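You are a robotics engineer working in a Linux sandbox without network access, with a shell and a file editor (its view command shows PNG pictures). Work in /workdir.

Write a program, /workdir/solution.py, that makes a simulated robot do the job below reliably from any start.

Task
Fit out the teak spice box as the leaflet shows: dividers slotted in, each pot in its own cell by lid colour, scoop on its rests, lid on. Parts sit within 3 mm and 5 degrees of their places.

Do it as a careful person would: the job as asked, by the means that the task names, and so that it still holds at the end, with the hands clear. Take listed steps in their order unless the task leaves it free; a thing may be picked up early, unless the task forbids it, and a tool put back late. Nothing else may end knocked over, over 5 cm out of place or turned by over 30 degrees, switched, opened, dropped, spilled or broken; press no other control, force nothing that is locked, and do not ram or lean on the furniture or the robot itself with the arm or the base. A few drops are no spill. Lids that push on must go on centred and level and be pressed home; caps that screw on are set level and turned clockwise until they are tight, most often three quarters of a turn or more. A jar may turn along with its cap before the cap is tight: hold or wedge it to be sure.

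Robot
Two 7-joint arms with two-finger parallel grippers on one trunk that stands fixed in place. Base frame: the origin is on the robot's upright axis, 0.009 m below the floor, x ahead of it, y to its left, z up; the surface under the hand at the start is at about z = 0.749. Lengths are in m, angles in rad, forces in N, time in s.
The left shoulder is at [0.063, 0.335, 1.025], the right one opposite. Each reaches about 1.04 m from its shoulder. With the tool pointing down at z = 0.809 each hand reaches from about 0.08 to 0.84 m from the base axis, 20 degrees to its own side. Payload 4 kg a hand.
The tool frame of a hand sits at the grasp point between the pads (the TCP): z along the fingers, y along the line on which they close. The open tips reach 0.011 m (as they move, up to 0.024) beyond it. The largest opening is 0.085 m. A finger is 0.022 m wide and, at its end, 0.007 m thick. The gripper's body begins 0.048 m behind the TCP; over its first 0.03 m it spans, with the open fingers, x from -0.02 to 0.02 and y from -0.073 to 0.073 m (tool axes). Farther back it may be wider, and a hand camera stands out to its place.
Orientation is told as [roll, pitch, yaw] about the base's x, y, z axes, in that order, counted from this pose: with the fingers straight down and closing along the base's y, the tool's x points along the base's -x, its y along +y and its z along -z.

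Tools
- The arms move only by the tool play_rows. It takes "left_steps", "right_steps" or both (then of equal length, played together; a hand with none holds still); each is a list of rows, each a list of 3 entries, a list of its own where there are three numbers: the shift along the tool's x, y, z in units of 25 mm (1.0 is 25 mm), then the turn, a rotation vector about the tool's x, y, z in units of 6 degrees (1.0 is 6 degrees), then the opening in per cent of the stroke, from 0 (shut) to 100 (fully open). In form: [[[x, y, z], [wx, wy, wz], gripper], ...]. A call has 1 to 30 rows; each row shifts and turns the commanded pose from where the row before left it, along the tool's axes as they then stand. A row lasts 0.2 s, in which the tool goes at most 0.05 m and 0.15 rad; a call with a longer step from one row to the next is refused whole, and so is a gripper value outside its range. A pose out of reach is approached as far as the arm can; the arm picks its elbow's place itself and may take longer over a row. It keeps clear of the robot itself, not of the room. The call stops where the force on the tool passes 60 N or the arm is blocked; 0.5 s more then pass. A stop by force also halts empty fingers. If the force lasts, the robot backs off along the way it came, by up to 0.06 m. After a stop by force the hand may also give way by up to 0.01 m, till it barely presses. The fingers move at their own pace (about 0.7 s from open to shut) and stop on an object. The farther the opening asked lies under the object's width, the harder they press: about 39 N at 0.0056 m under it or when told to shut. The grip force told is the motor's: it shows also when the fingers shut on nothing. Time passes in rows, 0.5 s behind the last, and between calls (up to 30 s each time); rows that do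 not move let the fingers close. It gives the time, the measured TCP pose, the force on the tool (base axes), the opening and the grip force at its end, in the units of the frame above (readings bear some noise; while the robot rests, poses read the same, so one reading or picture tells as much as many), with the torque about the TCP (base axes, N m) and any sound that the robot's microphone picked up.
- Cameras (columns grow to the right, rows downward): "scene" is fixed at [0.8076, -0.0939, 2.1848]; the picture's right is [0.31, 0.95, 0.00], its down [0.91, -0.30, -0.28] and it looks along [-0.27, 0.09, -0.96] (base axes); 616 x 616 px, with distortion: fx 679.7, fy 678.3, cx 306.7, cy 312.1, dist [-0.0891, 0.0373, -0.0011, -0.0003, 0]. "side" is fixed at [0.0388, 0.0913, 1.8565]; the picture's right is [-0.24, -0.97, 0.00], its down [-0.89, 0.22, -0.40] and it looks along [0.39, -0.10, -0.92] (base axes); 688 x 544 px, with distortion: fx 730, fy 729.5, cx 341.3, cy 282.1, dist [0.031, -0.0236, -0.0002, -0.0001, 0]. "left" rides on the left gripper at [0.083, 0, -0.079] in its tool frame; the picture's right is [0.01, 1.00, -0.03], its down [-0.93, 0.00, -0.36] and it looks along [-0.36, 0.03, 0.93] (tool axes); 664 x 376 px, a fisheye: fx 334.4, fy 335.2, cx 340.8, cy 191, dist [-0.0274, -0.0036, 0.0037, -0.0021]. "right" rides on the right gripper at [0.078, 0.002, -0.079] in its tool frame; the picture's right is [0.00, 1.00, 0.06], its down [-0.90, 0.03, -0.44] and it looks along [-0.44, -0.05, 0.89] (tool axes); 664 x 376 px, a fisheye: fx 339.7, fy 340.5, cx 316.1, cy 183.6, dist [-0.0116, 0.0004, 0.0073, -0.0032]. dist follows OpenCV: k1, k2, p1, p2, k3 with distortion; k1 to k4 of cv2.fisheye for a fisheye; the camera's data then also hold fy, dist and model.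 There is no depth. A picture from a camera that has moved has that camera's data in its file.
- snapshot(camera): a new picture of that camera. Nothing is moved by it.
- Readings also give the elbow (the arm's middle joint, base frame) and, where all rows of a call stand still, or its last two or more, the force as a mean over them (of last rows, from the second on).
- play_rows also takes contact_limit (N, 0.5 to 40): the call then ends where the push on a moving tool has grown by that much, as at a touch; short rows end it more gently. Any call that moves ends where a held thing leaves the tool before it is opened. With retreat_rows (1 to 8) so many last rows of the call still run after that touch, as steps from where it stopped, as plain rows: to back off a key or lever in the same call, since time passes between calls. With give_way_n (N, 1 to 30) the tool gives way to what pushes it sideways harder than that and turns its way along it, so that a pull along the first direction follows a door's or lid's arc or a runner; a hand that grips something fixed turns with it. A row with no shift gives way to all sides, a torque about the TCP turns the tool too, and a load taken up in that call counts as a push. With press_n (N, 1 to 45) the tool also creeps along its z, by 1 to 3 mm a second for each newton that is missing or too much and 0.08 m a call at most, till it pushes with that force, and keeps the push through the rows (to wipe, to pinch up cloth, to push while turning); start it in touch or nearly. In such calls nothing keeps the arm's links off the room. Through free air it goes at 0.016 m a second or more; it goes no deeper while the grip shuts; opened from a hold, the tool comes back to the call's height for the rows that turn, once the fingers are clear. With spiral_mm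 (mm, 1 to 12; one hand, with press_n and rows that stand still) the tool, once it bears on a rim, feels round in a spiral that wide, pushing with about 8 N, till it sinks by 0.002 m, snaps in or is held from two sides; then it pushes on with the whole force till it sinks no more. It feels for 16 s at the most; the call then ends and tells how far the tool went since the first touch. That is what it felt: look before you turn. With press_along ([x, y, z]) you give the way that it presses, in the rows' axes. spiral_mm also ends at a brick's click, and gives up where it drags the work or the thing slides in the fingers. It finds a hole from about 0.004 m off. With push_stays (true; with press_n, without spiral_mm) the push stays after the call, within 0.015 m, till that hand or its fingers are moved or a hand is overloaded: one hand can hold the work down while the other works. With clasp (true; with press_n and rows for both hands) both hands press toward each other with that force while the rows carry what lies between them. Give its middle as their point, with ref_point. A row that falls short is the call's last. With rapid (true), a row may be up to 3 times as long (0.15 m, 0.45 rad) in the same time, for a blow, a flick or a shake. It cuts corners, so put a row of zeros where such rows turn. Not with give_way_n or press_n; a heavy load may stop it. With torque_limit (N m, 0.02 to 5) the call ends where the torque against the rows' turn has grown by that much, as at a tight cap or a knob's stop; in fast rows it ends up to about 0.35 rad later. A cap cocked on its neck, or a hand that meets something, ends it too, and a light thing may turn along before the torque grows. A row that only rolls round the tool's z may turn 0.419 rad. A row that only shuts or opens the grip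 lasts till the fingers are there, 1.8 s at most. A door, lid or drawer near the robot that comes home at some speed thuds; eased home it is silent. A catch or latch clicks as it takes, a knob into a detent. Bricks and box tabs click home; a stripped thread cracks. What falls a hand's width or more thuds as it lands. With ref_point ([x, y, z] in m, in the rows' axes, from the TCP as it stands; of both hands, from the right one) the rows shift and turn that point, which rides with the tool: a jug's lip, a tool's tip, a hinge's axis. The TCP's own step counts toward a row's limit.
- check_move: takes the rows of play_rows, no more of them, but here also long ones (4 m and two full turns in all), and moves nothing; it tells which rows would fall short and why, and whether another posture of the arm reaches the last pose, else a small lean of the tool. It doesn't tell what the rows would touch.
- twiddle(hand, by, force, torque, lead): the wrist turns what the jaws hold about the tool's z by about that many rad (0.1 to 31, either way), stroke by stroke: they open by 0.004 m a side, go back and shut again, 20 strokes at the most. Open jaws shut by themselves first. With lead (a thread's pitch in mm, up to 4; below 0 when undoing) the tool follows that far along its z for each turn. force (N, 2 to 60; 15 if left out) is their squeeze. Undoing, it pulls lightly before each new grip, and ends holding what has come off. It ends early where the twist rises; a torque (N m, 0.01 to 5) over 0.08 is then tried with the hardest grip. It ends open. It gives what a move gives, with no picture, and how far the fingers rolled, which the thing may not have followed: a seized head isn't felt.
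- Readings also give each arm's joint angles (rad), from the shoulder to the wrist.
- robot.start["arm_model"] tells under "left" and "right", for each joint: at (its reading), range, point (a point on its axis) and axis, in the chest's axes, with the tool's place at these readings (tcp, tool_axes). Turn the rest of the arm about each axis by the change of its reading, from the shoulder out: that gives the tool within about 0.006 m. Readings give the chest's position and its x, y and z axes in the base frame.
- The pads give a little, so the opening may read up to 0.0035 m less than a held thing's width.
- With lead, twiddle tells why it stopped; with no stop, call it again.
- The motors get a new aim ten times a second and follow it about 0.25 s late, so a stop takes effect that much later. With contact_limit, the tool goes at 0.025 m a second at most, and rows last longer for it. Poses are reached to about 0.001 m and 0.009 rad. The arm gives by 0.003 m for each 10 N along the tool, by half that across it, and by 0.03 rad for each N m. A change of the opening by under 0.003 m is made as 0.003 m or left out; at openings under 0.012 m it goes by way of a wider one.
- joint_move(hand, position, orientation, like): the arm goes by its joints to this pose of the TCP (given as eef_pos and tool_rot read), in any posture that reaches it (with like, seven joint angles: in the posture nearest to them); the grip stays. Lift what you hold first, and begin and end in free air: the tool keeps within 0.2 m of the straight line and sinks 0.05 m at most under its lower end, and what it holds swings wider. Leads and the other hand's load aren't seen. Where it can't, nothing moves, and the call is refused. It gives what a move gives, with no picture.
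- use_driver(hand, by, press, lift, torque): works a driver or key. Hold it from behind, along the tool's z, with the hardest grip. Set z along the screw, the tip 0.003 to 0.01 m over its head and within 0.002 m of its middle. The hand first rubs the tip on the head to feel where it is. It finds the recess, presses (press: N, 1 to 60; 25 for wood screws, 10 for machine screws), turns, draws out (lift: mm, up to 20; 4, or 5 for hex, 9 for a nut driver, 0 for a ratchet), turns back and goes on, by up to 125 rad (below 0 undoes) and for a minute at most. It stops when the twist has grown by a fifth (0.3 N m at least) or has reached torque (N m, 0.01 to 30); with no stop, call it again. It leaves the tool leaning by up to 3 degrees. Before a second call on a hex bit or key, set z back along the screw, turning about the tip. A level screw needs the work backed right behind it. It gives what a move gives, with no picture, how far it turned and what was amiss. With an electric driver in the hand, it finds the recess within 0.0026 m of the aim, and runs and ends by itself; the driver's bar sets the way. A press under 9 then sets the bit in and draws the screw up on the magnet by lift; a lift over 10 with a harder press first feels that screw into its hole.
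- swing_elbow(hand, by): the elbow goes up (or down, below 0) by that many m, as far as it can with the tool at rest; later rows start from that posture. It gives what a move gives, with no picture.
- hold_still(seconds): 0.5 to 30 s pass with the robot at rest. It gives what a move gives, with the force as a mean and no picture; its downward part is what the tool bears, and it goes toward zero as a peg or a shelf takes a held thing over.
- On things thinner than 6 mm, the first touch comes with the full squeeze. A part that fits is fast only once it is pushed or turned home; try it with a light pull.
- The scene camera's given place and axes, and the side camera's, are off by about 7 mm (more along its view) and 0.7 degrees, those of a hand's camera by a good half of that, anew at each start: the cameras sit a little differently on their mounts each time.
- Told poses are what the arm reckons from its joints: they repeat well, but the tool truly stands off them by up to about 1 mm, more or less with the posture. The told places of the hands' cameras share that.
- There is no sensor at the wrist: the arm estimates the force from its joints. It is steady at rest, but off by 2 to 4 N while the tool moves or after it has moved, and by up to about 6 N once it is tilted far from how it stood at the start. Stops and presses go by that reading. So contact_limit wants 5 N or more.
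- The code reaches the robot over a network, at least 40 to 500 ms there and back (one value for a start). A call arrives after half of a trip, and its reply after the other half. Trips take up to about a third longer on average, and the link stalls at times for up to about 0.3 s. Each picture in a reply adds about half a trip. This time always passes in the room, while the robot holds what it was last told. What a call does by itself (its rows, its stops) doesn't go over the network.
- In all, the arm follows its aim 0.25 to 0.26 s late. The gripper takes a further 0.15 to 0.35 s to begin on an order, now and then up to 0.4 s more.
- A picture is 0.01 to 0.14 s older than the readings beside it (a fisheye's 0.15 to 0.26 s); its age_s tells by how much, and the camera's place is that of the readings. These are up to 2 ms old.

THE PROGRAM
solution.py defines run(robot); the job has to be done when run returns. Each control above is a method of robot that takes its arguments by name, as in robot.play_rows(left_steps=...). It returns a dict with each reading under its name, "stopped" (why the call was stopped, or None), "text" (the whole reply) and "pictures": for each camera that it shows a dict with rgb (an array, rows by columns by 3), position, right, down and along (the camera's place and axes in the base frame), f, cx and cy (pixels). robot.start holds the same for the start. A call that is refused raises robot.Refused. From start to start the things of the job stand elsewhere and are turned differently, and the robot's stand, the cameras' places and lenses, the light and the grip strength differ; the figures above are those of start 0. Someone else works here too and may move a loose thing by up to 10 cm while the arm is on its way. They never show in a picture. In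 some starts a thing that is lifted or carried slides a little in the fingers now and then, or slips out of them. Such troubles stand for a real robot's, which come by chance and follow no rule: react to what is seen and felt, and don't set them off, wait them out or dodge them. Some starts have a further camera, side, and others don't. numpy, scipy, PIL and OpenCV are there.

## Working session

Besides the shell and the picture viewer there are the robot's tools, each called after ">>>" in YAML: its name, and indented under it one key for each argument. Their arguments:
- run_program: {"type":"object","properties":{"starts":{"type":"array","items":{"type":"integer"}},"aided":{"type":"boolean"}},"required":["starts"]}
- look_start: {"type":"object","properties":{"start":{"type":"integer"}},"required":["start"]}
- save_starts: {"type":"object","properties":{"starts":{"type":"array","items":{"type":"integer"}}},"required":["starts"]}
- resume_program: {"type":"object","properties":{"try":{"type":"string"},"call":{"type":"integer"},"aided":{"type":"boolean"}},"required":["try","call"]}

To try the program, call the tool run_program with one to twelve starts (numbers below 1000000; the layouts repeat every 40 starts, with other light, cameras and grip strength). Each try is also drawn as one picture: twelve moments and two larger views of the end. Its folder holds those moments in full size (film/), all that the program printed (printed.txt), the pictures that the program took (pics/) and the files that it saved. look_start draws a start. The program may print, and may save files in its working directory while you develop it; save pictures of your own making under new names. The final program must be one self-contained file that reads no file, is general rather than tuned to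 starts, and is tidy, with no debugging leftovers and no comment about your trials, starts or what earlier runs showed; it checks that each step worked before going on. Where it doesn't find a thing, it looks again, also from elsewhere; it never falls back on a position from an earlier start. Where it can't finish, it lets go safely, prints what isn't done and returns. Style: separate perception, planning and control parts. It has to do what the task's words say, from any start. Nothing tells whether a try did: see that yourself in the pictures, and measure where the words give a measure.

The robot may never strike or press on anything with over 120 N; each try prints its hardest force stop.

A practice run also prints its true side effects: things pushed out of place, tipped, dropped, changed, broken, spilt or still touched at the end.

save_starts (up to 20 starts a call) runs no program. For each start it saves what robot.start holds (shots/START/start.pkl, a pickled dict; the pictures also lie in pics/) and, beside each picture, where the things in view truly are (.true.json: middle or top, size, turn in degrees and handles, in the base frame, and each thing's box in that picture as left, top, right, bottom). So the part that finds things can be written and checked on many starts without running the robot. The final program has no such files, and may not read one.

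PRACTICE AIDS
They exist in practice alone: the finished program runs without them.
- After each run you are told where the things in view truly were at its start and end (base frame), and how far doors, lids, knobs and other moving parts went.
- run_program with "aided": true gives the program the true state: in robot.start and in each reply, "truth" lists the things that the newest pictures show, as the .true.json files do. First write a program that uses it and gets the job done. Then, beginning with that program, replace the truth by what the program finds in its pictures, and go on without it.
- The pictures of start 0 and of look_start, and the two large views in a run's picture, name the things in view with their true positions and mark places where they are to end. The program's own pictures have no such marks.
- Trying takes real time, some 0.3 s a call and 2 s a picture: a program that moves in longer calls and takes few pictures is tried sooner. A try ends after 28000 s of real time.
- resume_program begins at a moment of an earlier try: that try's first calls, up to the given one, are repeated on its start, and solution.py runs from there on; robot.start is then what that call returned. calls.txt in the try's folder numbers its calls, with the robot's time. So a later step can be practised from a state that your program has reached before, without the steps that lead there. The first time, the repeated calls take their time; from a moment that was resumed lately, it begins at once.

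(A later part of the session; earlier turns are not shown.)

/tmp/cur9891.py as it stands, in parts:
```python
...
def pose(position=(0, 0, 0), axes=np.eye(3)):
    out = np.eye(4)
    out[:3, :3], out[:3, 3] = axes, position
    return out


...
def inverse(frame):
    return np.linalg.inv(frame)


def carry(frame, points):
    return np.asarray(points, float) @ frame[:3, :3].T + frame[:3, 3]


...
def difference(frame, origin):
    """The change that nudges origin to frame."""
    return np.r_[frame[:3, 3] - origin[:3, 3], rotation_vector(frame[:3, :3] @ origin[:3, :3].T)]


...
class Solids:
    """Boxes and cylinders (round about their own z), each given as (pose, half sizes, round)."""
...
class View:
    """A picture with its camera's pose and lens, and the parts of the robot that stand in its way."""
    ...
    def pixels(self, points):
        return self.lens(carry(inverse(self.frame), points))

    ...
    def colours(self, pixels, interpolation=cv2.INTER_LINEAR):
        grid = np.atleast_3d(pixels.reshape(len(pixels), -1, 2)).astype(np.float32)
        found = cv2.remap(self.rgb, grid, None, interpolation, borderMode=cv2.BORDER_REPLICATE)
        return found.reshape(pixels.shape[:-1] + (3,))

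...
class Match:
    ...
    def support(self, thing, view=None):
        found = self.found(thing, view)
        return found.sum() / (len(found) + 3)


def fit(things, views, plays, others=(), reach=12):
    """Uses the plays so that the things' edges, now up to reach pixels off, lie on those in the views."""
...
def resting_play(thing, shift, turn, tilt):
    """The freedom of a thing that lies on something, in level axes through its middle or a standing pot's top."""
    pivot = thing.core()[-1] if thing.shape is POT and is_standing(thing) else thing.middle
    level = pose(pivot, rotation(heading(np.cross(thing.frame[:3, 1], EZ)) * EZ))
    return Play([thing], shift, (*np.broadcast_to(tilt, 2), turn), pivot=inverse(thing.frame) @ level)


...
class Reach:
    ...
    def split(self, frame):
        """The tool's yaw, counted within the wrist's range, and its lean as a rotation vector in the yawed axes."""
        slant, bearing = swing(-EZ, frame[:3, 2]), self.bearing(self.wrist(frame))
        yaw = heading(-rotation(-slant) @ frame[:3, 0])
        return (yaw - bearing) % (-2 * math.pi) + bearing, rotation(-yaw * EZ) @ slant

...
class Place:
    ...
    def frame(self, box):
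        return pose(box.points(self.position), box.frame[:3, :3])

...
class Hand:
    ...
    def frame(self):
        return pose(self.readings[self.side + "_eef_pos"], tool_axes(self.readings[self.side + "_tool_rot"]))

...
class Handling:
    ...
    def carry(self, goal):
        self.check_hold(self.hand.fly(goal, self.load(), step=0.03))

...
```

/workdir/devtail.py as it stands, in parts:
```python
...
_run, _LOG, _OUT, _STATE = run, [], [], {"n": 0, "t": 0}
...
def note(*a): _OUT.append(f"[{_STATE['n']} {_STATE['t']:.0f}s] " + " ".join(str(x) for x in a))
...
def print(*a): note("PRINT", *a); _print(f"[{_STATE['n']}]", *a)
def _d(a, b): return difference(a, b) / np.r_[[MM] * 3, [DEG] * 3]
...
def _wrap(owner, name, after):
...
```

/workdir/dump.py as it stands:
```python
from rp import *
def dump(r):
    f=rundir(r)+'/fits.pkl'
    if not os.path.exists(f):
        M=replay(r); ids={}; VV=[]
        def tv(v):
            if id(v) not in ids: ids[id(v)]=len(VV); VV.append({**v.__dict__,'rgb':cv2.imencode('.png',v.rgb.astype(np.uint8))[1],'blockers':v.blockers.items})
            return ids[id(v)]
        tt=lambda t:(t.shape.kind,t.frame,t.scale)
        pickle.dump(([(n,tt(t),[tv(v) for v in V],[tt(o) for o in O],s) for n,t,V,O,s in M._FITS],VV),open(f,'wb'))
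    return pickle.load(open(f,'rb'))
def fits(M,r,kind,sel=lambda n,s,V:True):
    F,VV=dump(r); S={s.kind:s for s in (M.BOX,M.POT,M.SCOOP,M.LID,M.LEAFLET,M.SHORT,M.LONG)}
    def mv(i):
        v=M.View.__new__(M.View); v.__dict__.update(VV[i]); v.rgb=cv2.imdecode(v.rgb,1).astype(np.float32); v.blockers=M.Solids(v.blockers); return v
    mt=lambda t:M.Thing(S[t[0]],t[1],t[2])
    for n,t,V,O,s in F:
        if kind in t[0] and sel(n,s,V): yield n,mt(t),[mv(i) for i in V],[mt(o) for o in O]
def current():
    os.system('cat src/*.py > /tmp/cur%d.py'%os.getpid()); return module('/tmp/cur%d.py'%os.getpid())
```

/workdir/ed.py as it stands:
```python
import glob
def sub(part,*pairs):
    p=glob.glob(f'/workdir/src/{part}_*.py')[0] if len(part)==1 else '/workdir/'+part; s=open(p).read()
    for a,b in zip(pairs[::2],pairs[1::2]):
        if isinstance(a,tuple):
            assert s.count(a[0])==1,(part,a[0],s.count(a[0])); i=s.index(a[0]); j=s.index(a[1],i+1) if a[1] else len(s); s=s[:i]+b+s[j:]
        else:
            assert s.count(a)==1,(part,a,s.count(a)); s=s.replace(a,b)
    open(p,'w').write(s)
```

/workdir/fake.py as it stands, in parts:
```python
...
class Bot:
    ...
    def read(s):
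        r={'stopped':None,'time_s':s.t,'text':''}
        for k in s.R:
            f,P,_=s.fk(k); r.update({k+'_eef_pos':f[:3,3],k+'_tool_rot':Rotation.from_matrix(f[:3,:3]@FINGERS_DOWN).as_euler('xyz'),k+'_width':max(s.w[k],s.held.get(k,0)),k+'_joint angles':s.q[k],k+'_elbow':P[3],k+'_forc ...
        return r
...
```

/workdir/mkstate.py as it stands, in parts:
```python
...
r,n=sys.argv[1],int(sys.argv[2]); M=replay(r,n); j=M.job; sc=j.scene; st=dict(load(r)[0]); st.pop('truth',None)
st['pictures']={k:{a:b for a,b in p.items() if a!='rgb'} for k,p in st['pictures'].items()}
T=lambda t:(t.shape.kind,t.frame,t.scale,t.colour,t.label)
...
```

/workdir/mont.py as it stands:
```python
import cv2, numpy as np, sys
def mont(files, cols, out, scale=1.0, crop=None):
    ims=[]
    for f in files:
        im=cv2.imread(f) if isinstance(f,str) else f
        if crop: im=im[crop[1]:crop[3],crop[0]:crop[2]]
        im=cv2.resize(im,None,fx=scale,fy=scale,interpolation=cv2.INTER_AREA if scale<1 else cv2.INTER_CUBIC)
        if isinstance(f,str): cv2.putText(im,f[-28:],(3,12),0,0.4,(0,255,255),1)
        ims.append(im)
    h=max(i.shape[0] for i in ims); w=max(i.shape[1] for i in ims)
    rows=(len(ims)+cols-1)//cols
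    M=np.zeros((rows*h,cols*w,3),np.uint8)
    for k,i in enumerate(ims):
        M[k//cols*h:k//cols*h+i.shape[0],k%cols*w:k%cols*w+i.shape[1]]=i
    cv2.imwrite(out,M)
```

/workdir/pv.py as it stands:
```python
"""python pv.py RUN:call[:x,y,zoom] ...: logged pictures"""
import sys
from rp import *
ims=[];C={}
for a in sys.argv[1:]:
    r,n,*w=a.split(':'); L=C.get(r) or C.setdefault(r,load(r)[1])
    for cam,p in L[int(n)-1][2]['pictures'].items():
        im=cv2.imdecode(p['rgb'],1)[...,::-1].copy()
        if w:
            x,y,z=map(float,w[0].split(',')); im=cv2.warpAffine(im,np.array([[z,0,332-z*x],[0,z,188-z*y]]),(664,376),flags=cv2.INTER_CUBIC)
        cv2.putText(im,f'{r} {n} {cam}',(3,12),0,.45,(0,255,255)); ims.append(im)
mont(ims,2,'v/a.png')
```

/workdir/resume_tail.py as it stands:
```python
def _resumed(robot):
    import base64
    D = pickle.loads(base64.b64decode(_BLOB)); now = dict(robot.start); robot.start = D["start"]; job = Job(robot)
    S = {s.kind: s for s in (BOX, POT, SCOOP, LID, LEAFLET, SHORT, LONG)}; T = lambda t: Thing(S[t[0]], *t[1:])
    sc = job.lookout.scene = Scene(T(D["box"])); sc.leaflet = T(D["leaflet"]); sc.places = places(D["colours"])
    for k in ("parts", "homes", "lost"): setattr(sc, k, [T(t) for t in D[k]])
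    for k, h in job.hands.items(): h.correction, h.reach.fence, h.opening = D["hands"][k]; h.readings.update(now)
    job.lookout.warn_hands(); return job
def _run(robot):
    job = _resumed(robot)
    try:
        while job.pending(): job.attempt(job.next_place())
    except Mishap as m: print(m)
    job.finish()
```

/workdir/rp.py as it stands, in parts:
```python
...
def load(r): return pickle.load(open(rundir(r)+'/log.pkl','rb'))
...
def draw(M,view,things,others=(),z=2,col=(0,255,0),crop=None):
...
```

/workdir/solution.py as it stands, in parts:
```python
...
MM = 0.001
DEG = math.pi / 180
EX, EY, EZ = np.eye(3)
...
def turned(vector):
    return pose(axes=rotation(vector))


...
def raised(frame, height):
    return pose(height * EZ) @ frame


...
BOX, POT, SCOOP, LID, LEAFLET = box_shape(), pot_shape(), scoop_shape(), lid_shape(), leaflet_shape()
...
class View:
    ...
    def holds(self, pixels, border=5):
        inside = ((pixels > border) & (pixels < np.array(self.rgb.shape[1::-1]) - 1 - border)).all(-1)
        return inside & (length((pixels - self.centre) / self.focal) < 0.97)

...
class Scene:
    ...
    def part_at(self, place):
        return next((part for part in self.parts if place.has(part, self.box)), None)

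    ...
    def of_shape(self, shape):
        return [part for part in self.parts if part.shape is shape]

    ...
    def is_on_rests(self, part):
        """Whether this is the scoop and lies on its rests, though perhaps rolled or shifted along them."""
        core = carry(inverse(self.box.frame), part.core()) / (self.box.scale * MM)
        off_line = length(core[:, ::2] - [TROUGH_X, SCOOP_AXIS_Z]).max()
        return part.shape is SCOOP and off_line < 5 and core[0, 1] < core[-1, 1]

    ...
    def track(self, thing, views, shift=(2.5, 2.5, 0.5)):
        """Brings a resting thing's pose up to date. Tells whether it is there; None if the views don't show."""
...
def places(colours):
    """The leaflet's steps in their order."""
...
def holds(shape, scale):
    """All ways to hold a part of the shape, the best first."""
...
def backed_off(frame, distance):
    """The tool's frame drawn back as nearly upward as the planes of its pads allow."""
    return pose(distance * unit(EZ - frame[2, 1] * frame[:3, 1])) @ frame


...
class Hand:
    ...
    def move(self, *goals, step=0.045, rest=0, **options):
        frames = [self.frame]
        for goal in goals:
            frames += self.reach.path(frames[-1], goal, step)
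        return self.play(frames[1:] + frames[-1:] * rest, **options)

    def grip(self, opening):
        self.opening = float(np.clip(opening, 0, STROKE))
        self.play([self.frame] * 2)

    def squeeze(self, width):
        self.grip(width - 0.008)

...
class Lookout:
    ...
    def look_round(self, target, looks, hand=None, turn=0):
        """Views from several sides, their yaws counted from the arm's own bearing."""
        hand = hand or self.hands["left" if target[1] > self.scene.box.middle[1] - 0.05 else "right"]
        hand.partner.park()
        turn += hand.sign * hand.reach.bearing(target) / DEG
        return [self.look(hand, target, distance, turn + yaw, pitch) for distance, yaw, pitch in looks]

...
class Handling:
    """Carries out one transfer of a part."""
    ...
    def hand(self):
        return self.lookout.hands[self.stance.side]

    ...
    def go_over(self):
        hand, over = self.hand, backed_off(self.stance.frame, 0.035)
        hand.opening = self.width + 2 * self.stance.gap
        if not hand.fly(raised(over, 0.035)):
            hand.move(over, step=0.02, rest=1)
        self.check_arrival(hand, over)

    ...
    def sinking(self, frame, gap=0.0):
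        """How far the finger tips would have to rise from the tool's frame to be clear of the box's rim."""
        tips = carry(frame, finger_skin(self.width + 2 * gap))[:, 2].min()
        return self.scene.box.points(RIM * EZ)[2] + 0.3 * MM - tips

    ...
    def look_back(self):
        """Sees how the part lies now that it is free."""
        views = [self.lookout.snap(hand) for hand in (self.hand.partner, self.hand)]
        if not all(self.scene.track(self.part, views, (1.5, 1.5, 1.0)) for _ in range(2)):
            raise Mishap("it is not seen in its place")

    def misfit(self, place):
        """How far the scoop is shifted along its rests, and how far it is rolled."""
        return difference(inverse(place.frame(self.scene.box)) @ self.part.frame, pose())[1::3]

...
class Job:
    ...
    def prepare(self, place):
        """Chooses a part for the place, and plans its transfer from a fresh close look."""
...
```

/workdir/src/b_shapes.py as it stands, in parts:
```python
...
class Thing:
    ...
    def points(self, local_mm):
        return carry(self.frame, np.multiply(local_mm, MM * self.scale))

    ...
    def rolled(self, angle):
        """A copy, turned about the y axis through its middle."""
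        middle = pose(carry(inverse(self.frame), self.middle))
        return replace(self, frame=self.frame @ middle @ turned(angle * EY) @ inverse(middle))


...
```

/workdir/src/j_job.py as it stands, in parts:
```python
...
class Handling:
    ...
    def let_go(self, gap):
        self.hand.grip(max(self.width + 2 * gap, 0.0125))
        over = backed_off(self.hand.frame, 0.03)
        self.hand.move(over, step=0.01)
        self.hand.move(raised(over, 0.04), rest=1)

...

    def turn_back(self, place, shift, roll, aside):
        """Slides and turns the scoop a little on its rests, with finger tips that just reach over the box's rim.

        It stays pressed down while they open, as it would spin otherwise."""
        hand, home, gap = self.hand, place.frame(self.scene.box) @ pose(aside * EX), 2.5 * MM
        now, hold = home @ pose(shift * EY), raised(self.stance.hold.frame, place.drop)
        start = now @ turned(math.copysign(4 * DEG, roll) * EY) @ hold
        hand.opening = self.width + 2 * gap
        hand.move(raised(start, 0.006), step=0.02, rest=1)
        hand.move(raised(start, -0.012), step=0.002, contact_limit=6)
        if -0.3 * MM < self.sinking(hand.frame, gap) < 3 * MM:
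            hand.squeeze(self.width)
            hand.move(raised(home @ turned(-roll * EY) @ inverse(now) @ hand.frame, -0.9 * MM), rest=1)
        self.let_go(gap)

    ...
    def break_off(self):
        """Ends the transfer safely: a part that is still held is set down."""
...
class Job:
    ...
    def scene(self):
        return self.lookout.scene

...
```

```bash
cd /workdir && grep EXP runs/027_start193/notes.txt | sed 's/.*EXP //'
```

```text
lift 0.2 roll  -6.6 aim   0.0 got   1.8 miss   1.8 w 10.9 |  0.34 -0.06 |  0.67  0.05 | -0.12  0.69 | -0.83  0.49 r 6.4
lift 1.2 roll   1.8 aim -11.0 got -14.1 miss  -3.1 w 10.9 |  0.88 -0.17 |  0.32  0.02 |  1.02  1.76 |  0.87  1.65 r -12.7
lift 0.2 roll -14.1 aim  -0.1 got  12.5 miss  12.5 w 10.9 |  0.39 -0.10 |  0.51  0.00 |  0.42  1.43 |  0.41  1.43 r 14.2
lift 1.2 roll  12.5 aim   0.0 got -12.7 miss -12.7 w 10.9 |  0.62 -0.39 |  0.31  0.01 |  0.35  1.55 |  0.55  1.55 r -12.3
lift 0.2 roll -12.7 aim   0.0 got  13.1 miss  13.1 w 10.9 |  0.29 -0.28 |  0.64  0.01 |  0.37  0.31 |  0.46  0.71 r 12.8
lift 1.2 roll  13.1 aim   0.0 got -13.5 miss -13.5 w 10.9 |  1.07 -0.30 |  0.47  0.00 |  1.28  1.85 |  1.00  1.74 r -13.3
lift 0.2 roll -13.5 aim   0.0 got  12.7 miss  12.7 w 10.9 |  0.40  0.00 |  0.51  0.00 |  0.53  0.38 |  0.65  0.87 r 13.9
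lift 1.2 roll  12.7 aim   0.0 got -13.6 miss -13.6 w 10.9 |  1.11 -0.03 |  0.41  0.01 |  0.48  2.22 |  0.57  2.42 r -12.5
lift 0.2 roll -13.6 aim   0.0 got   6.5 miss   6.5 w 10.9 |  1.13 -0.08 |  0.80  0.02 |  0.21  0.78 |  0.18  1.98 r 13.4
lift 1.2 roll   6.5 aim   0.0 got -13.1 miss -13.1 w 10.9 |  1.01 -0.19 |  0.34  0.01 |  1.35  1.42 |  1.22  1.32 r -6.6
lift 0.2 roll -13.1 aim   0.0 got  -1.4 miss  -1.4 w 10.9 |  1.25  0.02 |  0.89  0.03 |  0.47  1.35 |  0.47  1.45 r 12.8
lift 1.2 roll  -1.4 aim  11.0 got  13.3 miss   2.3 w 10.9 |  0.78 -0.52 |  0.54  0.00 | -0.11  0.70 | -0.11  0.90 r 12.3
lift 0.2 roll  13.3 aim   0.0 got  -1.9 miss  -1.9 w 10.9 |  0.85 -0.39 |  0.51  0.00 | -0.16  0.88 |  0.05  0.88 r -13.1
lift 1.2 roll  -1.9 aim  11.0 got  20.5 miss   9.5 w 10.9 |  0.67  0.01 |  0.65  0.01 |  0.33  2.11 |  0.09  2.01 r 12.9
lift 0.2 roll  20.5 aim   6.5 got  12.3 miss   5.8 w 10.9 |  1.32 -0.54 |  0.67 -0.01 |  1.13  0.93 |  0.96  1.22 r -14.0
lift 1.2 roll  12.3 aim   0.0 got -15.9 miss -15.9 w 10.9 |  0.96 -0.38 |  0.41  0.01 |  1.18  1.32 |  1.03  1.21 r -12.4
lift 0.2 roll -15.9 aim  -1.9 got  12.9 miss  14.8 w 10.9 |  0.35 -0.01 |  0.47 -0.00 |  0.03  1.00 |  0.14  1.18 r 14.2
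lift 1.2 roll  12.9 aim   0.0 got -16.1 miss -16.1 w 10.9 |  0.71 -0.18 |  0.46  0.01 |  0.57  2.56 |  0.42  2.35 r -12.9
lift 0.2 roll -16.1 aim  -2.1 got  11.8 miss  13.9 w 10.9 |  0.11 -0.29 |  0.66  0.01 | -0.34  1.14 | -0.29  1.43 r 14.1
lift 1.2 roll  11.8 aim   0.0 got -14.8 miss -14.8 w 10.9 |  0.99 -0.29 |  0.55 -0.00 |  1.20  2.00 |  1.05  1.89 r -12.0
lift 0.2 roll -14.8 aim  -0.8 got  -6.1 miss  -5.3 w 10.9 |  0.43 -0.09 |  0.65  0.01 |  0.42  1.62 |  0.73  2.01 r 13.8
lift 1.2 roll  -6.1 aim   0.0 got  -0.7 miss  -0.7 w 10.9 |  0.22 -0.10 |  0.40 -0.01 |  0.59  1.05 |  0.75  1.24 r 6.0
lift 0.2 roll  -0.7 aim  11.0 got   1.1 miss  -9.9 w 10.9 |  0.62  0.01 |  0.72  0.01 |  0.60  0.67 |  0.70  1.14 r 11.7
lift 1.2 roll   1.1 aim -11.0 got -16.0 miss  -5.0 w 10.9 |  0.92 -0.48 |  0.37  0.01 |  1.30  1.04 |  1.19  0.94 r -12.4
```

```bash
cd /workdir && grep EXP runs/027_start193/notes.txt | awk '{print $1}' | tr '\n' ' '; python pv.py 027/193:12 027/193:11; python - <<'E'
from rp import *
L=load('027/193')[1]
print([ (i+1,l[1]['camera'][0]) for i,l in enumerate(L) if l[0]=='snapshot'][:8])
E
```

```text
[12 [20 [28 [36 [44 [52 [60 [68 [76 [84 [92 [100 [108 [116 [124 [132 [140 [148 [156 [164 [172 [180 [188 [196 [(2, 'l'), (11, 'r'), (12, 'l'), (19, 'r'), (20, 'l'), (27, 'r'), (28, 'l'), (35, 'r')]
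```

View /workdir/v/a.png

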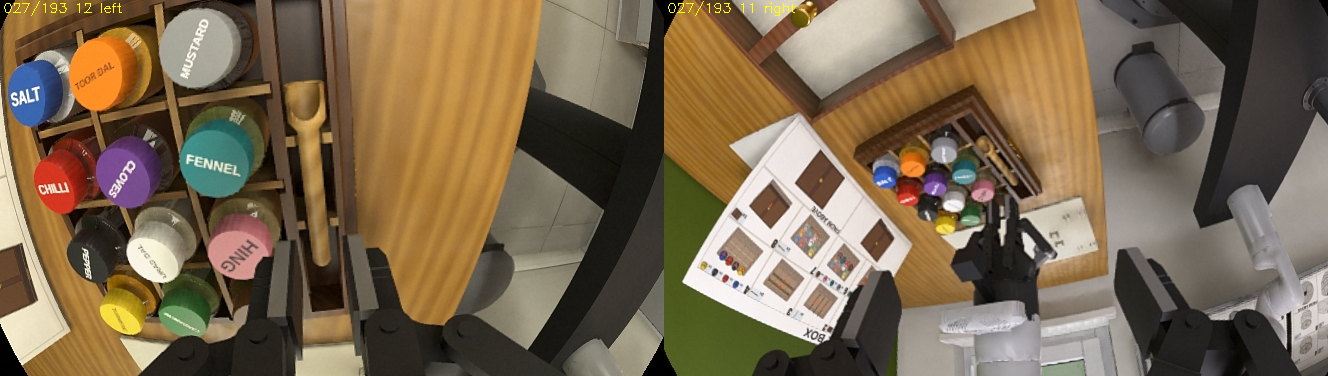

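```bash
cd /workdir && cat > bowl.py <<'E'
import sys,base64
from dump import *
M=current(); st,L=load(sys.argv[1]); ns={}; exec(open(sys.argv[2]).read(),ns); D=pickle.loads(base64.b64decode(ns['_BLOB']))
box=M.Thing(M.BOX,*D['box'][1:3]); ims=[]
for a in sys.argv[3:]:
    n,txt=a.split(':'); cam,p=list(L[int(n)-1][2]['pictures'].items())[0]; v=M.View({**p,'rgb':cv2.imdecode(p['rgb'],1)},cam,M.Solids(),D['hands'][cam][0])
    g=np.moveaxis(np.indices((260,220)),0,-1)*.16; P=box.points(np.dstack([M.TROUGH_X+17.6-g[...,1],-76+g[...,0],0*g[...,0]+M.SCOOP_AXIS_Z+4]))
    im=np.clip(v.colours(v.pixels(P),cv2.INTER_CUBIC),0,255).astype(np.uint8)[...,::-1].copy(); e=M.carry(M.inverse(box.frame),v.eye)/box.scale*1e3
    cv2.putText(im,f'{txt} eye {np.degrees(np.arctan2(e[0]-M.TROUGH_X,e[2]-44)):.0f}',(3,12),0,.45,(0,255,255)); ims.append(im)
mont(ims,6,'v/a.png')
E
python bowl.py 027/193 states/026_193_453.py 2:-6.6 12:1.8 20:-14.1 28:12.5 36:-12.7 76:6.5 92:-1.4 108:-1.9 116:20.5 172:-6.1 180:-0.7 188:1.1
```

```text
(no output)
```

View /workdir/v/a.png

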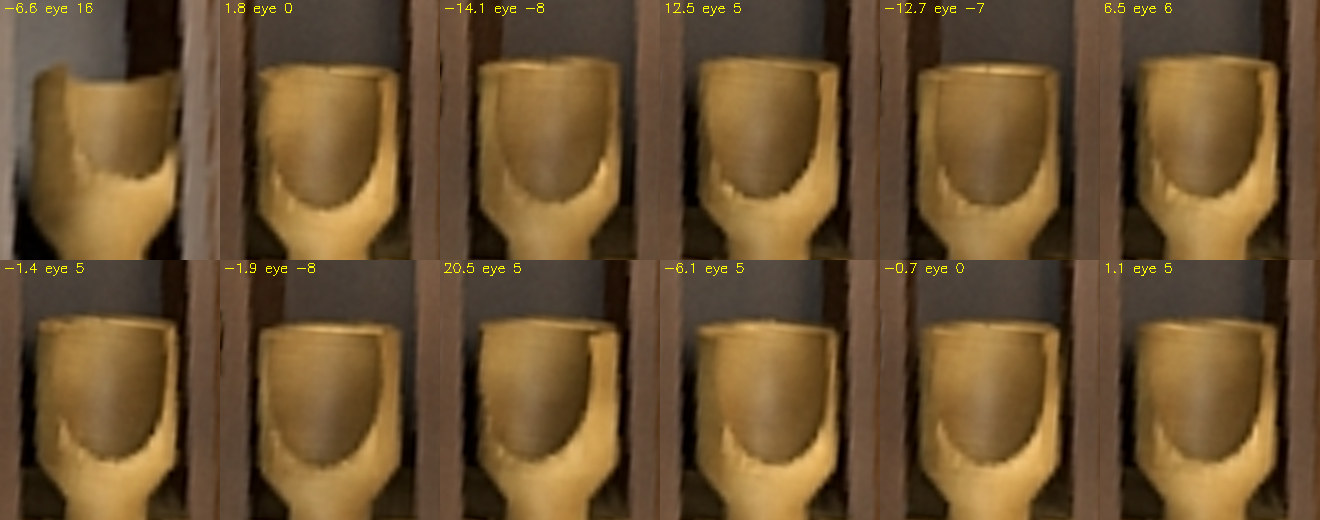

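```bash
cd /workdir && cat > bowl2.py <<'E'
import sys,base64
from dump import *
def views_of(M,run,state,calls):
    st,L=load(run); ns={}; exec(open(state).read(),ns); D=pickle.loads(base64.b64decode(ns['_BLOB'])); box=M.Thing(M.BOX,*D['box'][1:3]); V=[]
    for n in calls:
        cam,p=list(L[n-1][2]['pictures'].items())[0]; V.append(M.View({**p,'rgb':cv2.imdecode(p['rgb'],1)},cam,M.Solids(),D['hands'][cam][0]))
    return box,V
if __name__=='__main__':
    M=current(); box,V=views_of(M,'027/193','states/026_193_453.py',[20,92,172,180]); ims=[]
    for v in V:
        out=[]
        for r0 in (-18,-12,-6,0,6,12,18):
            t=M.Thing(M.SCOOP,M.pose(box.points((M.TROUGH_X,0,M.SCOOP_AXIS_Z)),box.frame[:3,:3]),box.scale).rolled(r0*M.DEG)
            m=M.fit([t],[v],[M.resting_play(t,(1.5,1.5,1),1.,(1,5))],[box],16); out.append((m.support(t),M.difference(M.inverse(box.frame)@t.frame,M.pose())[4]/M.DEG,t))
        print(' '.join(f'{r:5.1f}:{s:.2f}' for s,r,_ in out))
        t=max(out,key=lambda o:o[0])[2]; im=draw(M,v,[t],[box],7); ims.append(cv2.getRectSubPix(im,(330,330),tuple(map(float,v.pixels(t.points((0,-53,0)))*7))))
    mont(ims,4,'v/a.png')
E
python bowl2.py
```

```text
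-13.3:0.81 -12.9:0.81 -12.6:0.80 -12.4:0.81   3.4:0.73   4.3:0.72  13.1:0.71
 -2.4:0.82  -2.1:0.82  -1.7:0.83  -1.3:0.83  -1.0:0.82  -0.6:0.82  14.8:0.77
 -5.8:0.83  -5.5:0.83  -5.2:0.83  -4.8:0.83  -4.4:0.83  -3.8:0.83  13.4:0.75
 -2.3:0.82  -1.8:0.82  -1.2:0.83  -0.8:0.83  -0.4:0.82  -0.0:0.82  13.7:0.76
```

View /workdir/v/a.png

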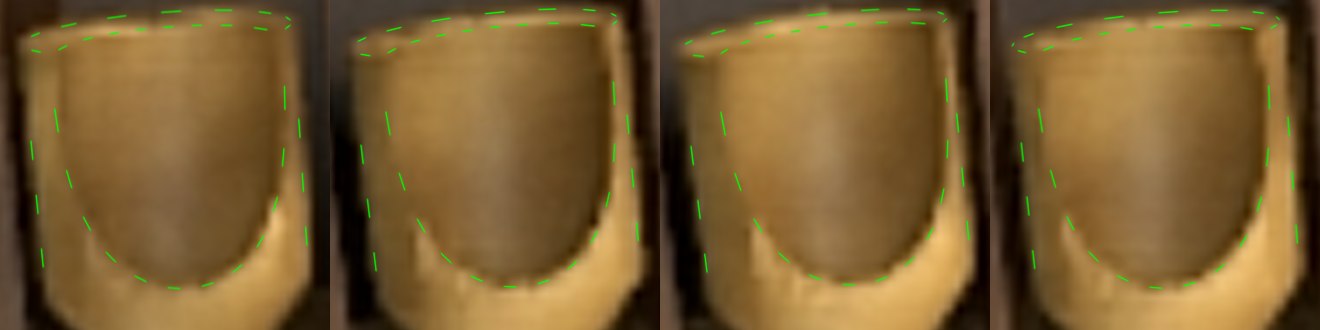

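```bash
cd /workdir && cat > exp_tail.py <<'E'
def _run(robot):
    job = _resumed(robot); lo, sc = job.lookout, job.scene; place = sc.places[-2]; part = sc.of_shape(SCOOP)[0]
    t, goal = job.prepare(place); H = Handling(lo, t); hand = H.hand; H.go_over(); rng = np.random.default_rng(1); felt = []
    base, gap = place.frame(sc.box), 2.5 * MM
    for k in range(N):
        shift, roll = H.misfit(place); aim = 0 if abs(roll) > 3.5 * DEG else rng.choice([-11, 11]) * DEG
        turn = np.clip(roll - aim, -12 * DEG, 12 * DEG); mode = MODES[k * len(MODES) // N]
        home = base @ pose((np.mean(felt) if felt else 0) * EX); now, hold = home @ pose(shift * EY), raised(H.stance.hold.frame, place.drop)
        start = now @ turned((turn / 2 + math.copysign(1.5 * DEG, turn)) * EY) @ hold
        hand.opening = H.width + 2 * gap
        hand.move(raised(start, 0.006), step=0.02, rest=1)
        hand.move(raised(start, -0.012), step=0.002, contact_limit=6); f0 = hand.frame; sink = H.sinking(f0, gap)
        hand.squeeze(H.width); f1 = hand.frame; axis = inverse(f1) @ now; axis[1, 3] = 0
        at = lambda f: _d(inverse(base) @ f @ axis, pose())
        felt.append(at(f1)[0] * MM)
        end = base @ pose(np.mean(felt) * EX) @ turned(-turn * EY) @ inverse(axis)
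        hand.move(raised(end, mode[0] * MM), rest=1); fa = hand.frame
        st = hand.move(raised(end, -0.01), step=0.002, contact_limit=mode[1]); f2 = hand.frame; w = hand.width
        hand.grip(H.width + 2 * gap); f3 = hand.frame
        over = backed_off(hand.frame, 0.03); hand.move(over, raised(over, 0.04), step=0.012, rest=1)
        part.frame = part.rolled(-turn).frame; H.look_back(); got = H.misfit(place)[1]
        note(f"EXP {mode} roll {roll / DEG:5.1f} aim {(roll - turn) / DEG:5.1f} miss {(got - roll + turn) / DEG:5.1f} w {w / MM:.1f}",
             *[f"| {a[0]:4.1f} {a[2]:4.1f}" for a in map(at, (f0, f1, fa, f2, f3))], f"r {at(f2)[4]:.1f}", "" if st else "nostop")
N, MODES = 28, ((3, 6), (3, 12))
E
cat src/*.py devtail.py states/026_193_453.py resume_tail.py exp_tail.py > solution.py; python -m py_compile solution.py
```

```text
(no output)
```

>>> resume_program:
  try: "026_start193"
  call: 453

```text
start 193: the program ran to its end; ended at 1411 s after 256 calls; force stops 0; side effects: none; picture: runs/028_start193/film.png
truly, at the start (base frame, m): teak spice box middle [0.682, -0.054, 0.765], turned -82.0 degrees; short divider middle [0.505, -0.4, 0.766], turned 94.0 degrees; short divider middle [0.537, -0.398, 0.766], turned 94.0 degrees; short divider middle [0.57, -0.396, 0.766], turned 94.0 degrees; long divider middle [0.495, 0.26, 0.766], turned 94.0 degrees; long divider middle [0.545, 0.261, 0.766], turned 89.0 degrees; turmeric pot middle [0.705, 0.217, 0.78], turned 98.0 degrees; pepper pot middle [0.815, 0.398, 0.773], turned 95.0 degrees; chilli pot middle [0.638, 0.246, 0.78], turned 148.0 degrees; salt pot middle [0.708, 0.292, 0.78], turned -154.0 degrees; cardamom pot middle [0.617, 0.386, 0.78], turned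 -16.0 degrees; urad dal pot middle [0.675, 0.376, 0.78], turned -24.0 degrees; cloves pot middle [0.725, 0.158, 0.78], turned 70.0 degrees; toor dal pot middle [0.624, 0.166, 0.78], turned -136.0 degrees; cumin pot middle [0.628, 0.304, 0.78], turned 90.0 degrees; hing pot middle [0.759, 0.335, 0.78], turned 69.0 degrees
truly, at the end (base frame, m): teak spice box middle [0.682, -0.054, 0.765], turned -82.0 degrees; short divider middle [0.696, -0.052, 0.768], turned 8.0 degrees; short divider middle [0.704, -0.105, 0.768], turned 8.0 degrees; short divider middle [0.689, 0.001, 0.768], turned 8.0 degrees; long divider middle [0.723, -0.048, 0.768], turned -82.0 degrees; long divider middle [0.67, -0.056, 0.768], turned 98.0 degrees; turmeric pot middle [0.739, 0.035, 0.782], turned 91.0 degrees; pepper pot middle [0.746, -0.017, 0.782], turned 73.0 degrees; chilli pot middle [0.753, -0.071, 0.782], turned -174.0 degrees; salt pot middle [0.761, -0.125, 0.782], turned -177.0 degrees; cardamom pot middle [0.686, 0.027, 0.782], turned -38.0 degrees; urad dal pot middle [0.693, -0.026, 0.782], turned -63.0 degrees; cloves pot middle [0.699, -0.078, 0.782], turned 46.0 degrees; toor dal pot middle [0.708, -0.131, 0.782], turned -159.0 degrees; cumin pot middle [0.632, 0.02, 0.782], turned 83.0 degrees; hing pot middle [0.64, -0.034, 0.782], turned 47.0 degrees
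[256] real 738 cpu 17 elbow (0.1251, 254)
```

```bash
cd /workdir && grep -E "EXP|PRINT" runs/028_start193/notes.txt | sed 's/.*EXP //'
```

```text
(3, 6) roll  -5.4 aim   0.0 miss   1.6 w 10.9 | -0.1 -0.5 |  0.2  0.0 |  0.2  2.3 |  0.3 -0.4 |  0.1 -0.3 r 5.3 
(3, 6) roll   1.6 aim -10.4 miss  -1.5 w 10.5 |  0.6 -0.4 |  0.4 -0.0 |  0.6  3.0 |  0.4  0.2 |  0.5  0.1 r -12.0 
(3, 6) roll -12.0 aim   0.0 miss   2.6 w 10.5 |  0.3 -0.1 |  0.5  0.0 |  0.6  2.8 |  0.4 -0.0 |  0.4 -0.0 r 12.0 
(3, 6) roll   2.6 aim  11.0 miss   8.8 w 10.9 |  0.1 -0.2 |  0.5  0.0 |  0.1  3.0 |  0.5  0.0 |  0.5 -0.1 r 8.4 
(3, 6) roll  19.8 aim   7.8 miss   3.2 w 4.1 |  0.3 -1.0 |  0.3  0.0 | -0.1  4.0 |  0.2  4.0 |  0.1  3.8 r -12.3 
(3, 6) roll  11.0 aim   0.0 miss   3.5 w 10.5 |  0.8 -0.4 |  0.2  0.0 |  0.8  1.2 |  0.6  0.1 |  0.6  0.1 r -11.0 
(3, 6) roll   3.5 aim   0.0 miss  -1.0 w 10.9 |  1.1 -0.2 |  0.4 -0.0 |  0.2  2.5 |  0.5  0.2 |  0.5  0.1 r -3.5 
(3, 6) roll  -1.0 aim  11.0 miss -10.6 w 10.5 | -0.0 -0.3 |  0.2 -0.0 |  0.3  3.4 |  0.1  0.0 |  0.1 -0.1 r 12.0 
(3, 6) roll   0.4 aim  11.0 miss   0.2 w 10.9 |  0.4 -0.2 |  0.6  0.0 | -0.1  1.9 |  0.5 -0.1 |  0.5 -0.1 r 10.5 
(3, 6) roll  11.2 aim   0.0 miss   1.8 w 10.5 |  0.9 -0.2 |  0.3  0.0 | -0.3  2.5 |  0.6  0.6 |  0.6  0.5 r -11.2 
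(3, 6) roll   1.8 aim -10.2 miss  -1.7 w 10.5 |  0.5 -0.4 |  0.0  0.0 |  0.8  2.4 |  0.5  0.1 |  0.4  0.0 r -11.9 
(3, 6) roll -11.9 aim   0.0 miss   0.3 w 10.5 | -0.1 -0.2 |  0.3 -0.0 |  0.1  2.8 |  0.4  0.3 |  0.4  0.3 r 12.1 
(3, 6) roll   0.3 aim -11.0 miss   0.5 w 10.9 |  0.8 -0.3 |  0.3  0.0 |  0.6  1.6 |  0.6  0.0 |  0.3 -0.2 r -11.4 
(3, 6) roll -10.5 aim   0.0 miss   6.5 w 10.9 |  0.2 -0.1 |  0.3  0.0 |  0.3  2.8 |  0.2 -0.0 |  0.1 -0.1 r 10.2 
(3, 12) roll   6.5 aim   0.0 miss   1.4 w 10.9 |  0.6 -0.4 |  0.3  0.0 |  0.2  2.3 |  0.6  0.2 |  0.5  0.1 r -6.5 
(3, 12) roll   1.4 aim  11.0 miss  11.0 w 10.9 |  0.4 -0.1 |  0.6  0.0 | -0.3  3.0 |  0.5  0.5 |  0.5  0.4 r 9.8 
(3, 12) roll  22.0 aim  10.0 miss   7.0 w 10.5 |  0.9 -0.4 |  0.3  0.0 | -0.0  1.9 |  0.5 -0.0 |  0.4 -0.0 r -12.0 
(3, 12) roll  17.0 aim   5.0 miss  29.2 w 0.0 |  0.2 -5.3 |  0.7 -0.0 |  0.3 -0.2 | -0.0  0.2 |  1.2 -0.5 r -11.7 
(3, 12) roll  34.2 aim  22.2 miss  12.0 w 0.0 |  1.2 -1.5 |  0.0  0.0 |  0.4  4.1 |  0.9  4.3 |  1.1  3.5 r -12.1 
(3, 12) roll  34.2 aim  22.2 miss  11.9 w 9.9 | -0.1 -5.2 |  0.3  0.0 |  1.3  0.2 |  2.1 -1.0 |  1.9 -1.1 r -12.0 
(3, 12) roll  34.1 aim  22.1 miss  12.0 w 0.0 |  0.8 -1.1 |  0.4 -0.0 |  0.2  4.4 |  0.0  4.5 | -0.1  4.1 r -12.1 
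(3, 12) roll  34.1 aim  22.1 miss  12.0 w 0.0 |  0.8 -1.4 |  0.5 -0.0 |  0.2  3.8 |  0.0  4.0 |  0.0  3.8 r -12.1 
(3, 12) roll  34.1 aim  22.1 miss  21.5 w 0.0 |  0.1 -0.2 |  0.6 -0.0 | -1.2  5.0 |  0.4  5.4 | -0.1  5.7 r -12.2 
(3, 12) roll  43.6 aim  31.6 miss   2.4 w 0.0 |  1.1 -0.4 |  0.4  0.0 |  0.3  5.2 |  0.4  5.2 |  0.3  5.0 r -12.3 
(3, 12) roll  34.0 aim  22.0 miss  11.4 w 0.0 |  0.8 -0.4 |  0.3  0.0 |  0.4  5.3 |  0.3  5.5 |  0.2  4.7 r -12.2 
(3, 12) roll  33.4 aim  21.4 miss  11.9 w 3.1 |  1.0 -1.2 |  0.2  0.0 |  1.6  4.5 |  1.3  4.4 |  1.2  4.0 r -12.0 
(3, 12) roll  33.3 aim  21.3 miss  12.5 w 0.0 |  0.6 -0.9 |  0.4 -0.0 |  0.3  4.5 |  0.2  4.6 |  0.2  4.4 r -12.1 
(3, 12) roll  33.8 aim  21.8 miss   0.7 w 10.5 | -0.0 -0.3 |  0.4 -0.0 | -0.5  1.2 |  0.7 -0.2 |  0.8 -0.1 r -12.0 
[256 1411s] PRINT real 738 cpu 17 elbow (0.1251, 254)
```

```bash
cd /workdir && python - <<'E'
from ed import sub
sub('j', ('    def turn_back(self', '    def break_off(self'), '''    def turn_back(self, place, shift, turn, aside):
        """Slides and turns the scoop a little, with finger tips that stand on the box's rim and just reach its handle.

        It is let go in touch with its rests, as it would spin in dropping. Gives how far aside they were felt to be;
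        None if the tips got no hold."""
        hand, home, gap = self.hand, place.frame(self.scene.box), 2.5 * MM
        now = home @ pose((aside, shift, 0))
        start = now @ turned(turn / 2 * EY) @ raised(self.stance.hold.frame, place.drop)
        hand.opening, felt = self.width + 2 * gap, None
        hand.move(raised(start, 0.006), step=0.02, rest=1)
        hand.move(raised(start, -0.012), step=0.002, contact_limit=6)
        if -MM < self.sinking(hand.frame, gap) < 3 * MM:
            hand.squeeze(self.width)
        if hand.holds(self.width):
            end = now @ pose(-shift * EY) @ turned(-turn * EY) @ inverse(now) @ hand.frame
            hand.move(raised(end, 0.003), rest=1)
            hand.move(raised(end, -0.01), step=0.002, contact_limit=6)
        if hand.holds(self.width):
            felt = (hand.frame - home)[:3, 3] @ hand.frame[:3, 1] / (home[:3, 0] @ hand.frame[:3, 1])
        self.let_go(gap)
        return felt

    def set_right(self, place):
        """Turns a scoop that lies rolled on its rests upright, step by step."""
        self.go_over()
        aside, most = 0.0, 11 * DEG
        for _ in range(12):
            if self.scene.is_on_rests(self.part) and not self.scene.part_at(place):
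                shift, roll = self.misfit(place)
                felt = self.turn_back(place, shift, np.clip(roll, -most, most), aside)
                aside, most = (aside, 0.8 * most) if felt is None else (felt, most)
                self.look_back()

''')
E
sed -n '/def set_right/,/def break_off/p' src/j_job.py | tail -5; cat >> devtail.py <<'E'
def _a(self, place, shift, turn, aside):
    r0 = self.misfit(place)[1]; r = yield
    note(f"TURN roll {r0 / DEG:.1f} by {-turn / DEG:.1f} shift {shift / MM:.1f} felt", r and round(r / MM, 1))
_wrap(Handling, "turn_back", _a)
def _a(self):
    if self.scene and self.scene.places and self.scene.part_at(self.scene.places[-1]) and self.scene.of_shape(SCOOP) and not _STATE.get("replay"):
        sc = self.scene; p = replace(sc.of_shape(SCOOP)[0]); f = sc.places[-2].frame(sc.box); before = _d(inverse(f) @ p.frame, pose())
        views = self.lookout.look_round(p.points((0, -50, 0)), [(0.24, yaw, 0) for yaw in (90, -90)]); keep = sc.parts
        sc.parts = [q for q in keep if q.shape is not SCOOP]; ok = [sc.track(p, views, (1.5, 1.5, 1.0)) for _ in range(2)]; sc.parts = keep
        note("FINAL scoop", ok, before, _d(inverse(f) @ p.frame, pose()))
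    yield
_wrap(Job, "finish", _a)
E
cat src/*.py devtail.py states/026_180_558.py resume_tail.py > solution.py; python -m py_compile solution.py
```

```text
                felt = self.turn_back(place, shift, np.clip(roll, -most, most), aside)
                aside, most = (aside, 0.8 * most) if felt is None else (felt, most)
                self.look_back()

    def break_off(self):
```

>>> resume_program:
  try: "026_start180"
  call: 558

```text
start 180: the program ran to its end; ended at 2007 s after 270 calls; force stops 0; side effects: none; picture: runs/029_start180/film.png
truly, at the start (base frame, m): teak spice box middle [0.6, -0.03, 0.759], turned -96.0 degrees; short divider middle [0.387, -0.309, 0.76], turned 88.0 degrees; short divider middle [0.42, -0.311, 0.76], turned 88.0 degrees; short divider middle [0.454, -0.312, 0.76], turned 88.0 degrees; long divider middle [0.427, 0.279, 0.76], turned 92.0 degrees; long divider middle [0.46, 0.28, 0.76], turned 92.0 degrees; turmeric pot middle [0.718, 0.401, 0.775], turned -19.0 degrees; pepper pot middle [0.581, 0.168, 0.775], turned 25.0 degrees; chilli pot middle [0.651, 0.245, 0.775], turned -69.0 degrees; salt pot middle [0.579, 0.244, 0.775], turned 128.0 degrees; cardamom pot middle [0.7, 0.184, 0.775], turned 25.0 degrees; urad dal pot middle [0.717, 0.314, 0.775], turned -174.0 degrees; cloves pot middle [0.641, 0.178, 0.775], turned 159.0 degrees; toor dal pot middle [0.56, 0.306, 0.775], turned 17.0 degrees; cumin pot middle [0.64, 0.302, 0.775], turned 71.0 degrees; hing pot middle [0.716, 0.245, 0.775], turned 116.0 degrees
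truly, at the end (base frame, m): teak spice box middle [0.6, -0.031, 0.759], turned -96.0 degrees; short divider middle [0.614, -0.032, 0.762], turned -6.0 degrees; short divider middle [0.609, -0.087, 0.762], turned -6.0 degrees; short divider middle [0.62, 0.022, 0.762], turned 174.0 degrees; long divider middle [0.587, -0.03, 0.762], turned 84.0 degrees; long divider middle [0.642, -0.036, 0.762], turned 84.0 degrees; turmeric pot middle [0.68, 0.043, 0.777], turned -56.0 degrees; pepper pot middle [0.673, -0.012, 0.777], turned 3.0 degrees; chilli pot middle [0.667, -0.066, 0.777], turned -76.0 degrees; salt pot middle [0.661, -0.119, 0.777], turned 106.0 degrees; cardamom pot middle [0.624, 0.051, 0.777], turned 5.0 degrees; urad dal pot middle [0.618, -0.005, 0.777], turned 166.0 degrees; cloves pot middle [0.612, -0.061, 0.777], turned 139.0 degrees; toor dal pot middle [0.607, -0.115, 0.777], turned -5.0 degrees; cumin pot middle [0.569, 0.055, 0.777], turned 35.0 degrees; hing pot middle [0.563, 0.001, 0.777], turned 91.0 degrees
[270] the spice box is fitted out
[270] real 702 cpu 27 elbow (0.29, 262)
```

```bash
cd /workdir && grep -E "TURN|PRINT|FINAL|RESULT" runs/029_start180/notes.txt | cut -c1-150
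```

```text
[28 1583s] TURN roll -73.6 by 11.0 shift -1.6 felt -0.1
[38 1599s] TURN roll -75.0 by 11.0 shift 0.5 felt -0.1
[48 1615s] TURN roll -75.5 by 11.0 shift -0.4 felt -0.0
[58 1632s] TURN roll -78.7 by 11.0 shift 0.0 felt -0.2
[68 1648s] TURN roll -74.2 by 11.0 shift -0.3 felt -0.5
[78 1665s] TURN roll -73.3 by 11.0 shift -1.0 felt -0.6
[88 1682s] TURN roll -68.6 by 11.0 shift -0.7 felt -0.6
[98 1698s] TURN roll -66.1 by 11.0 shift 0.1 felt -0.5
[108 1715s] TURN roll -46.2 by 11.0 shift 0.0 felt -0.4
[118 1731s] TURN roll -46.2 by 11.0 shift 0.1 felt -0.2
[128 1748s] TURN roll -22.9 by 11.0 shift -0.0 felt -0.2
[138 1764s] TURN roll -22.1 by 11.0 shift 0.2 felt -0.2
[140 1764s]   RESULT scoop None
[152 1794s] TURN roll -4.4 by 4.4 shift -1.0 felt 0.3
[162 1811s] TURN roll -15.1 by 11.0 shift 0.5 felt 0.2
[172 1827s] TURN roll -12.1 by 11.0 shift 0.2 felt -0.2
[182 1844s] TURN roll -10.8 by 10.8 shift -0.4 felt -0.1
[192 1860s] TURN roll -3.8 by 3.8 shift -0.4 felt -0.3
[202 1876s] TURN roll -9.2 by 9.2 shift -0.3 felt 0.0
[212 1893s] TURN roll -13.1 by 11.0 shift -0.2 felt -0.2
[222 1909s] TURN roll 4.3 by -4.3 shift 0.4 felt -0.1
[232 1926s] TURN roll 3.9 by -3.9 shift -0.3 felt -0.3
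[234 1926s]   RESULT scoop [ 0.11  0.45  0.31 -0.39  0.04 -0.13]
[261 1978s]   RESULT lid [-0.98 -0.63  0.39 -0.12  0.03 -0.18]
[268 1999s] FINAL scoop [True, True] [ 0.06  0.46  0.31 -0.39  2.23 -0.14] [0.73 0.38 0.86 0.75 1.81 0.04]
[270 2007s] PRINT the spice box is fitted out
[270 2007s] PRINT real 702 cpu 27 elbow (0.29, 262)
```

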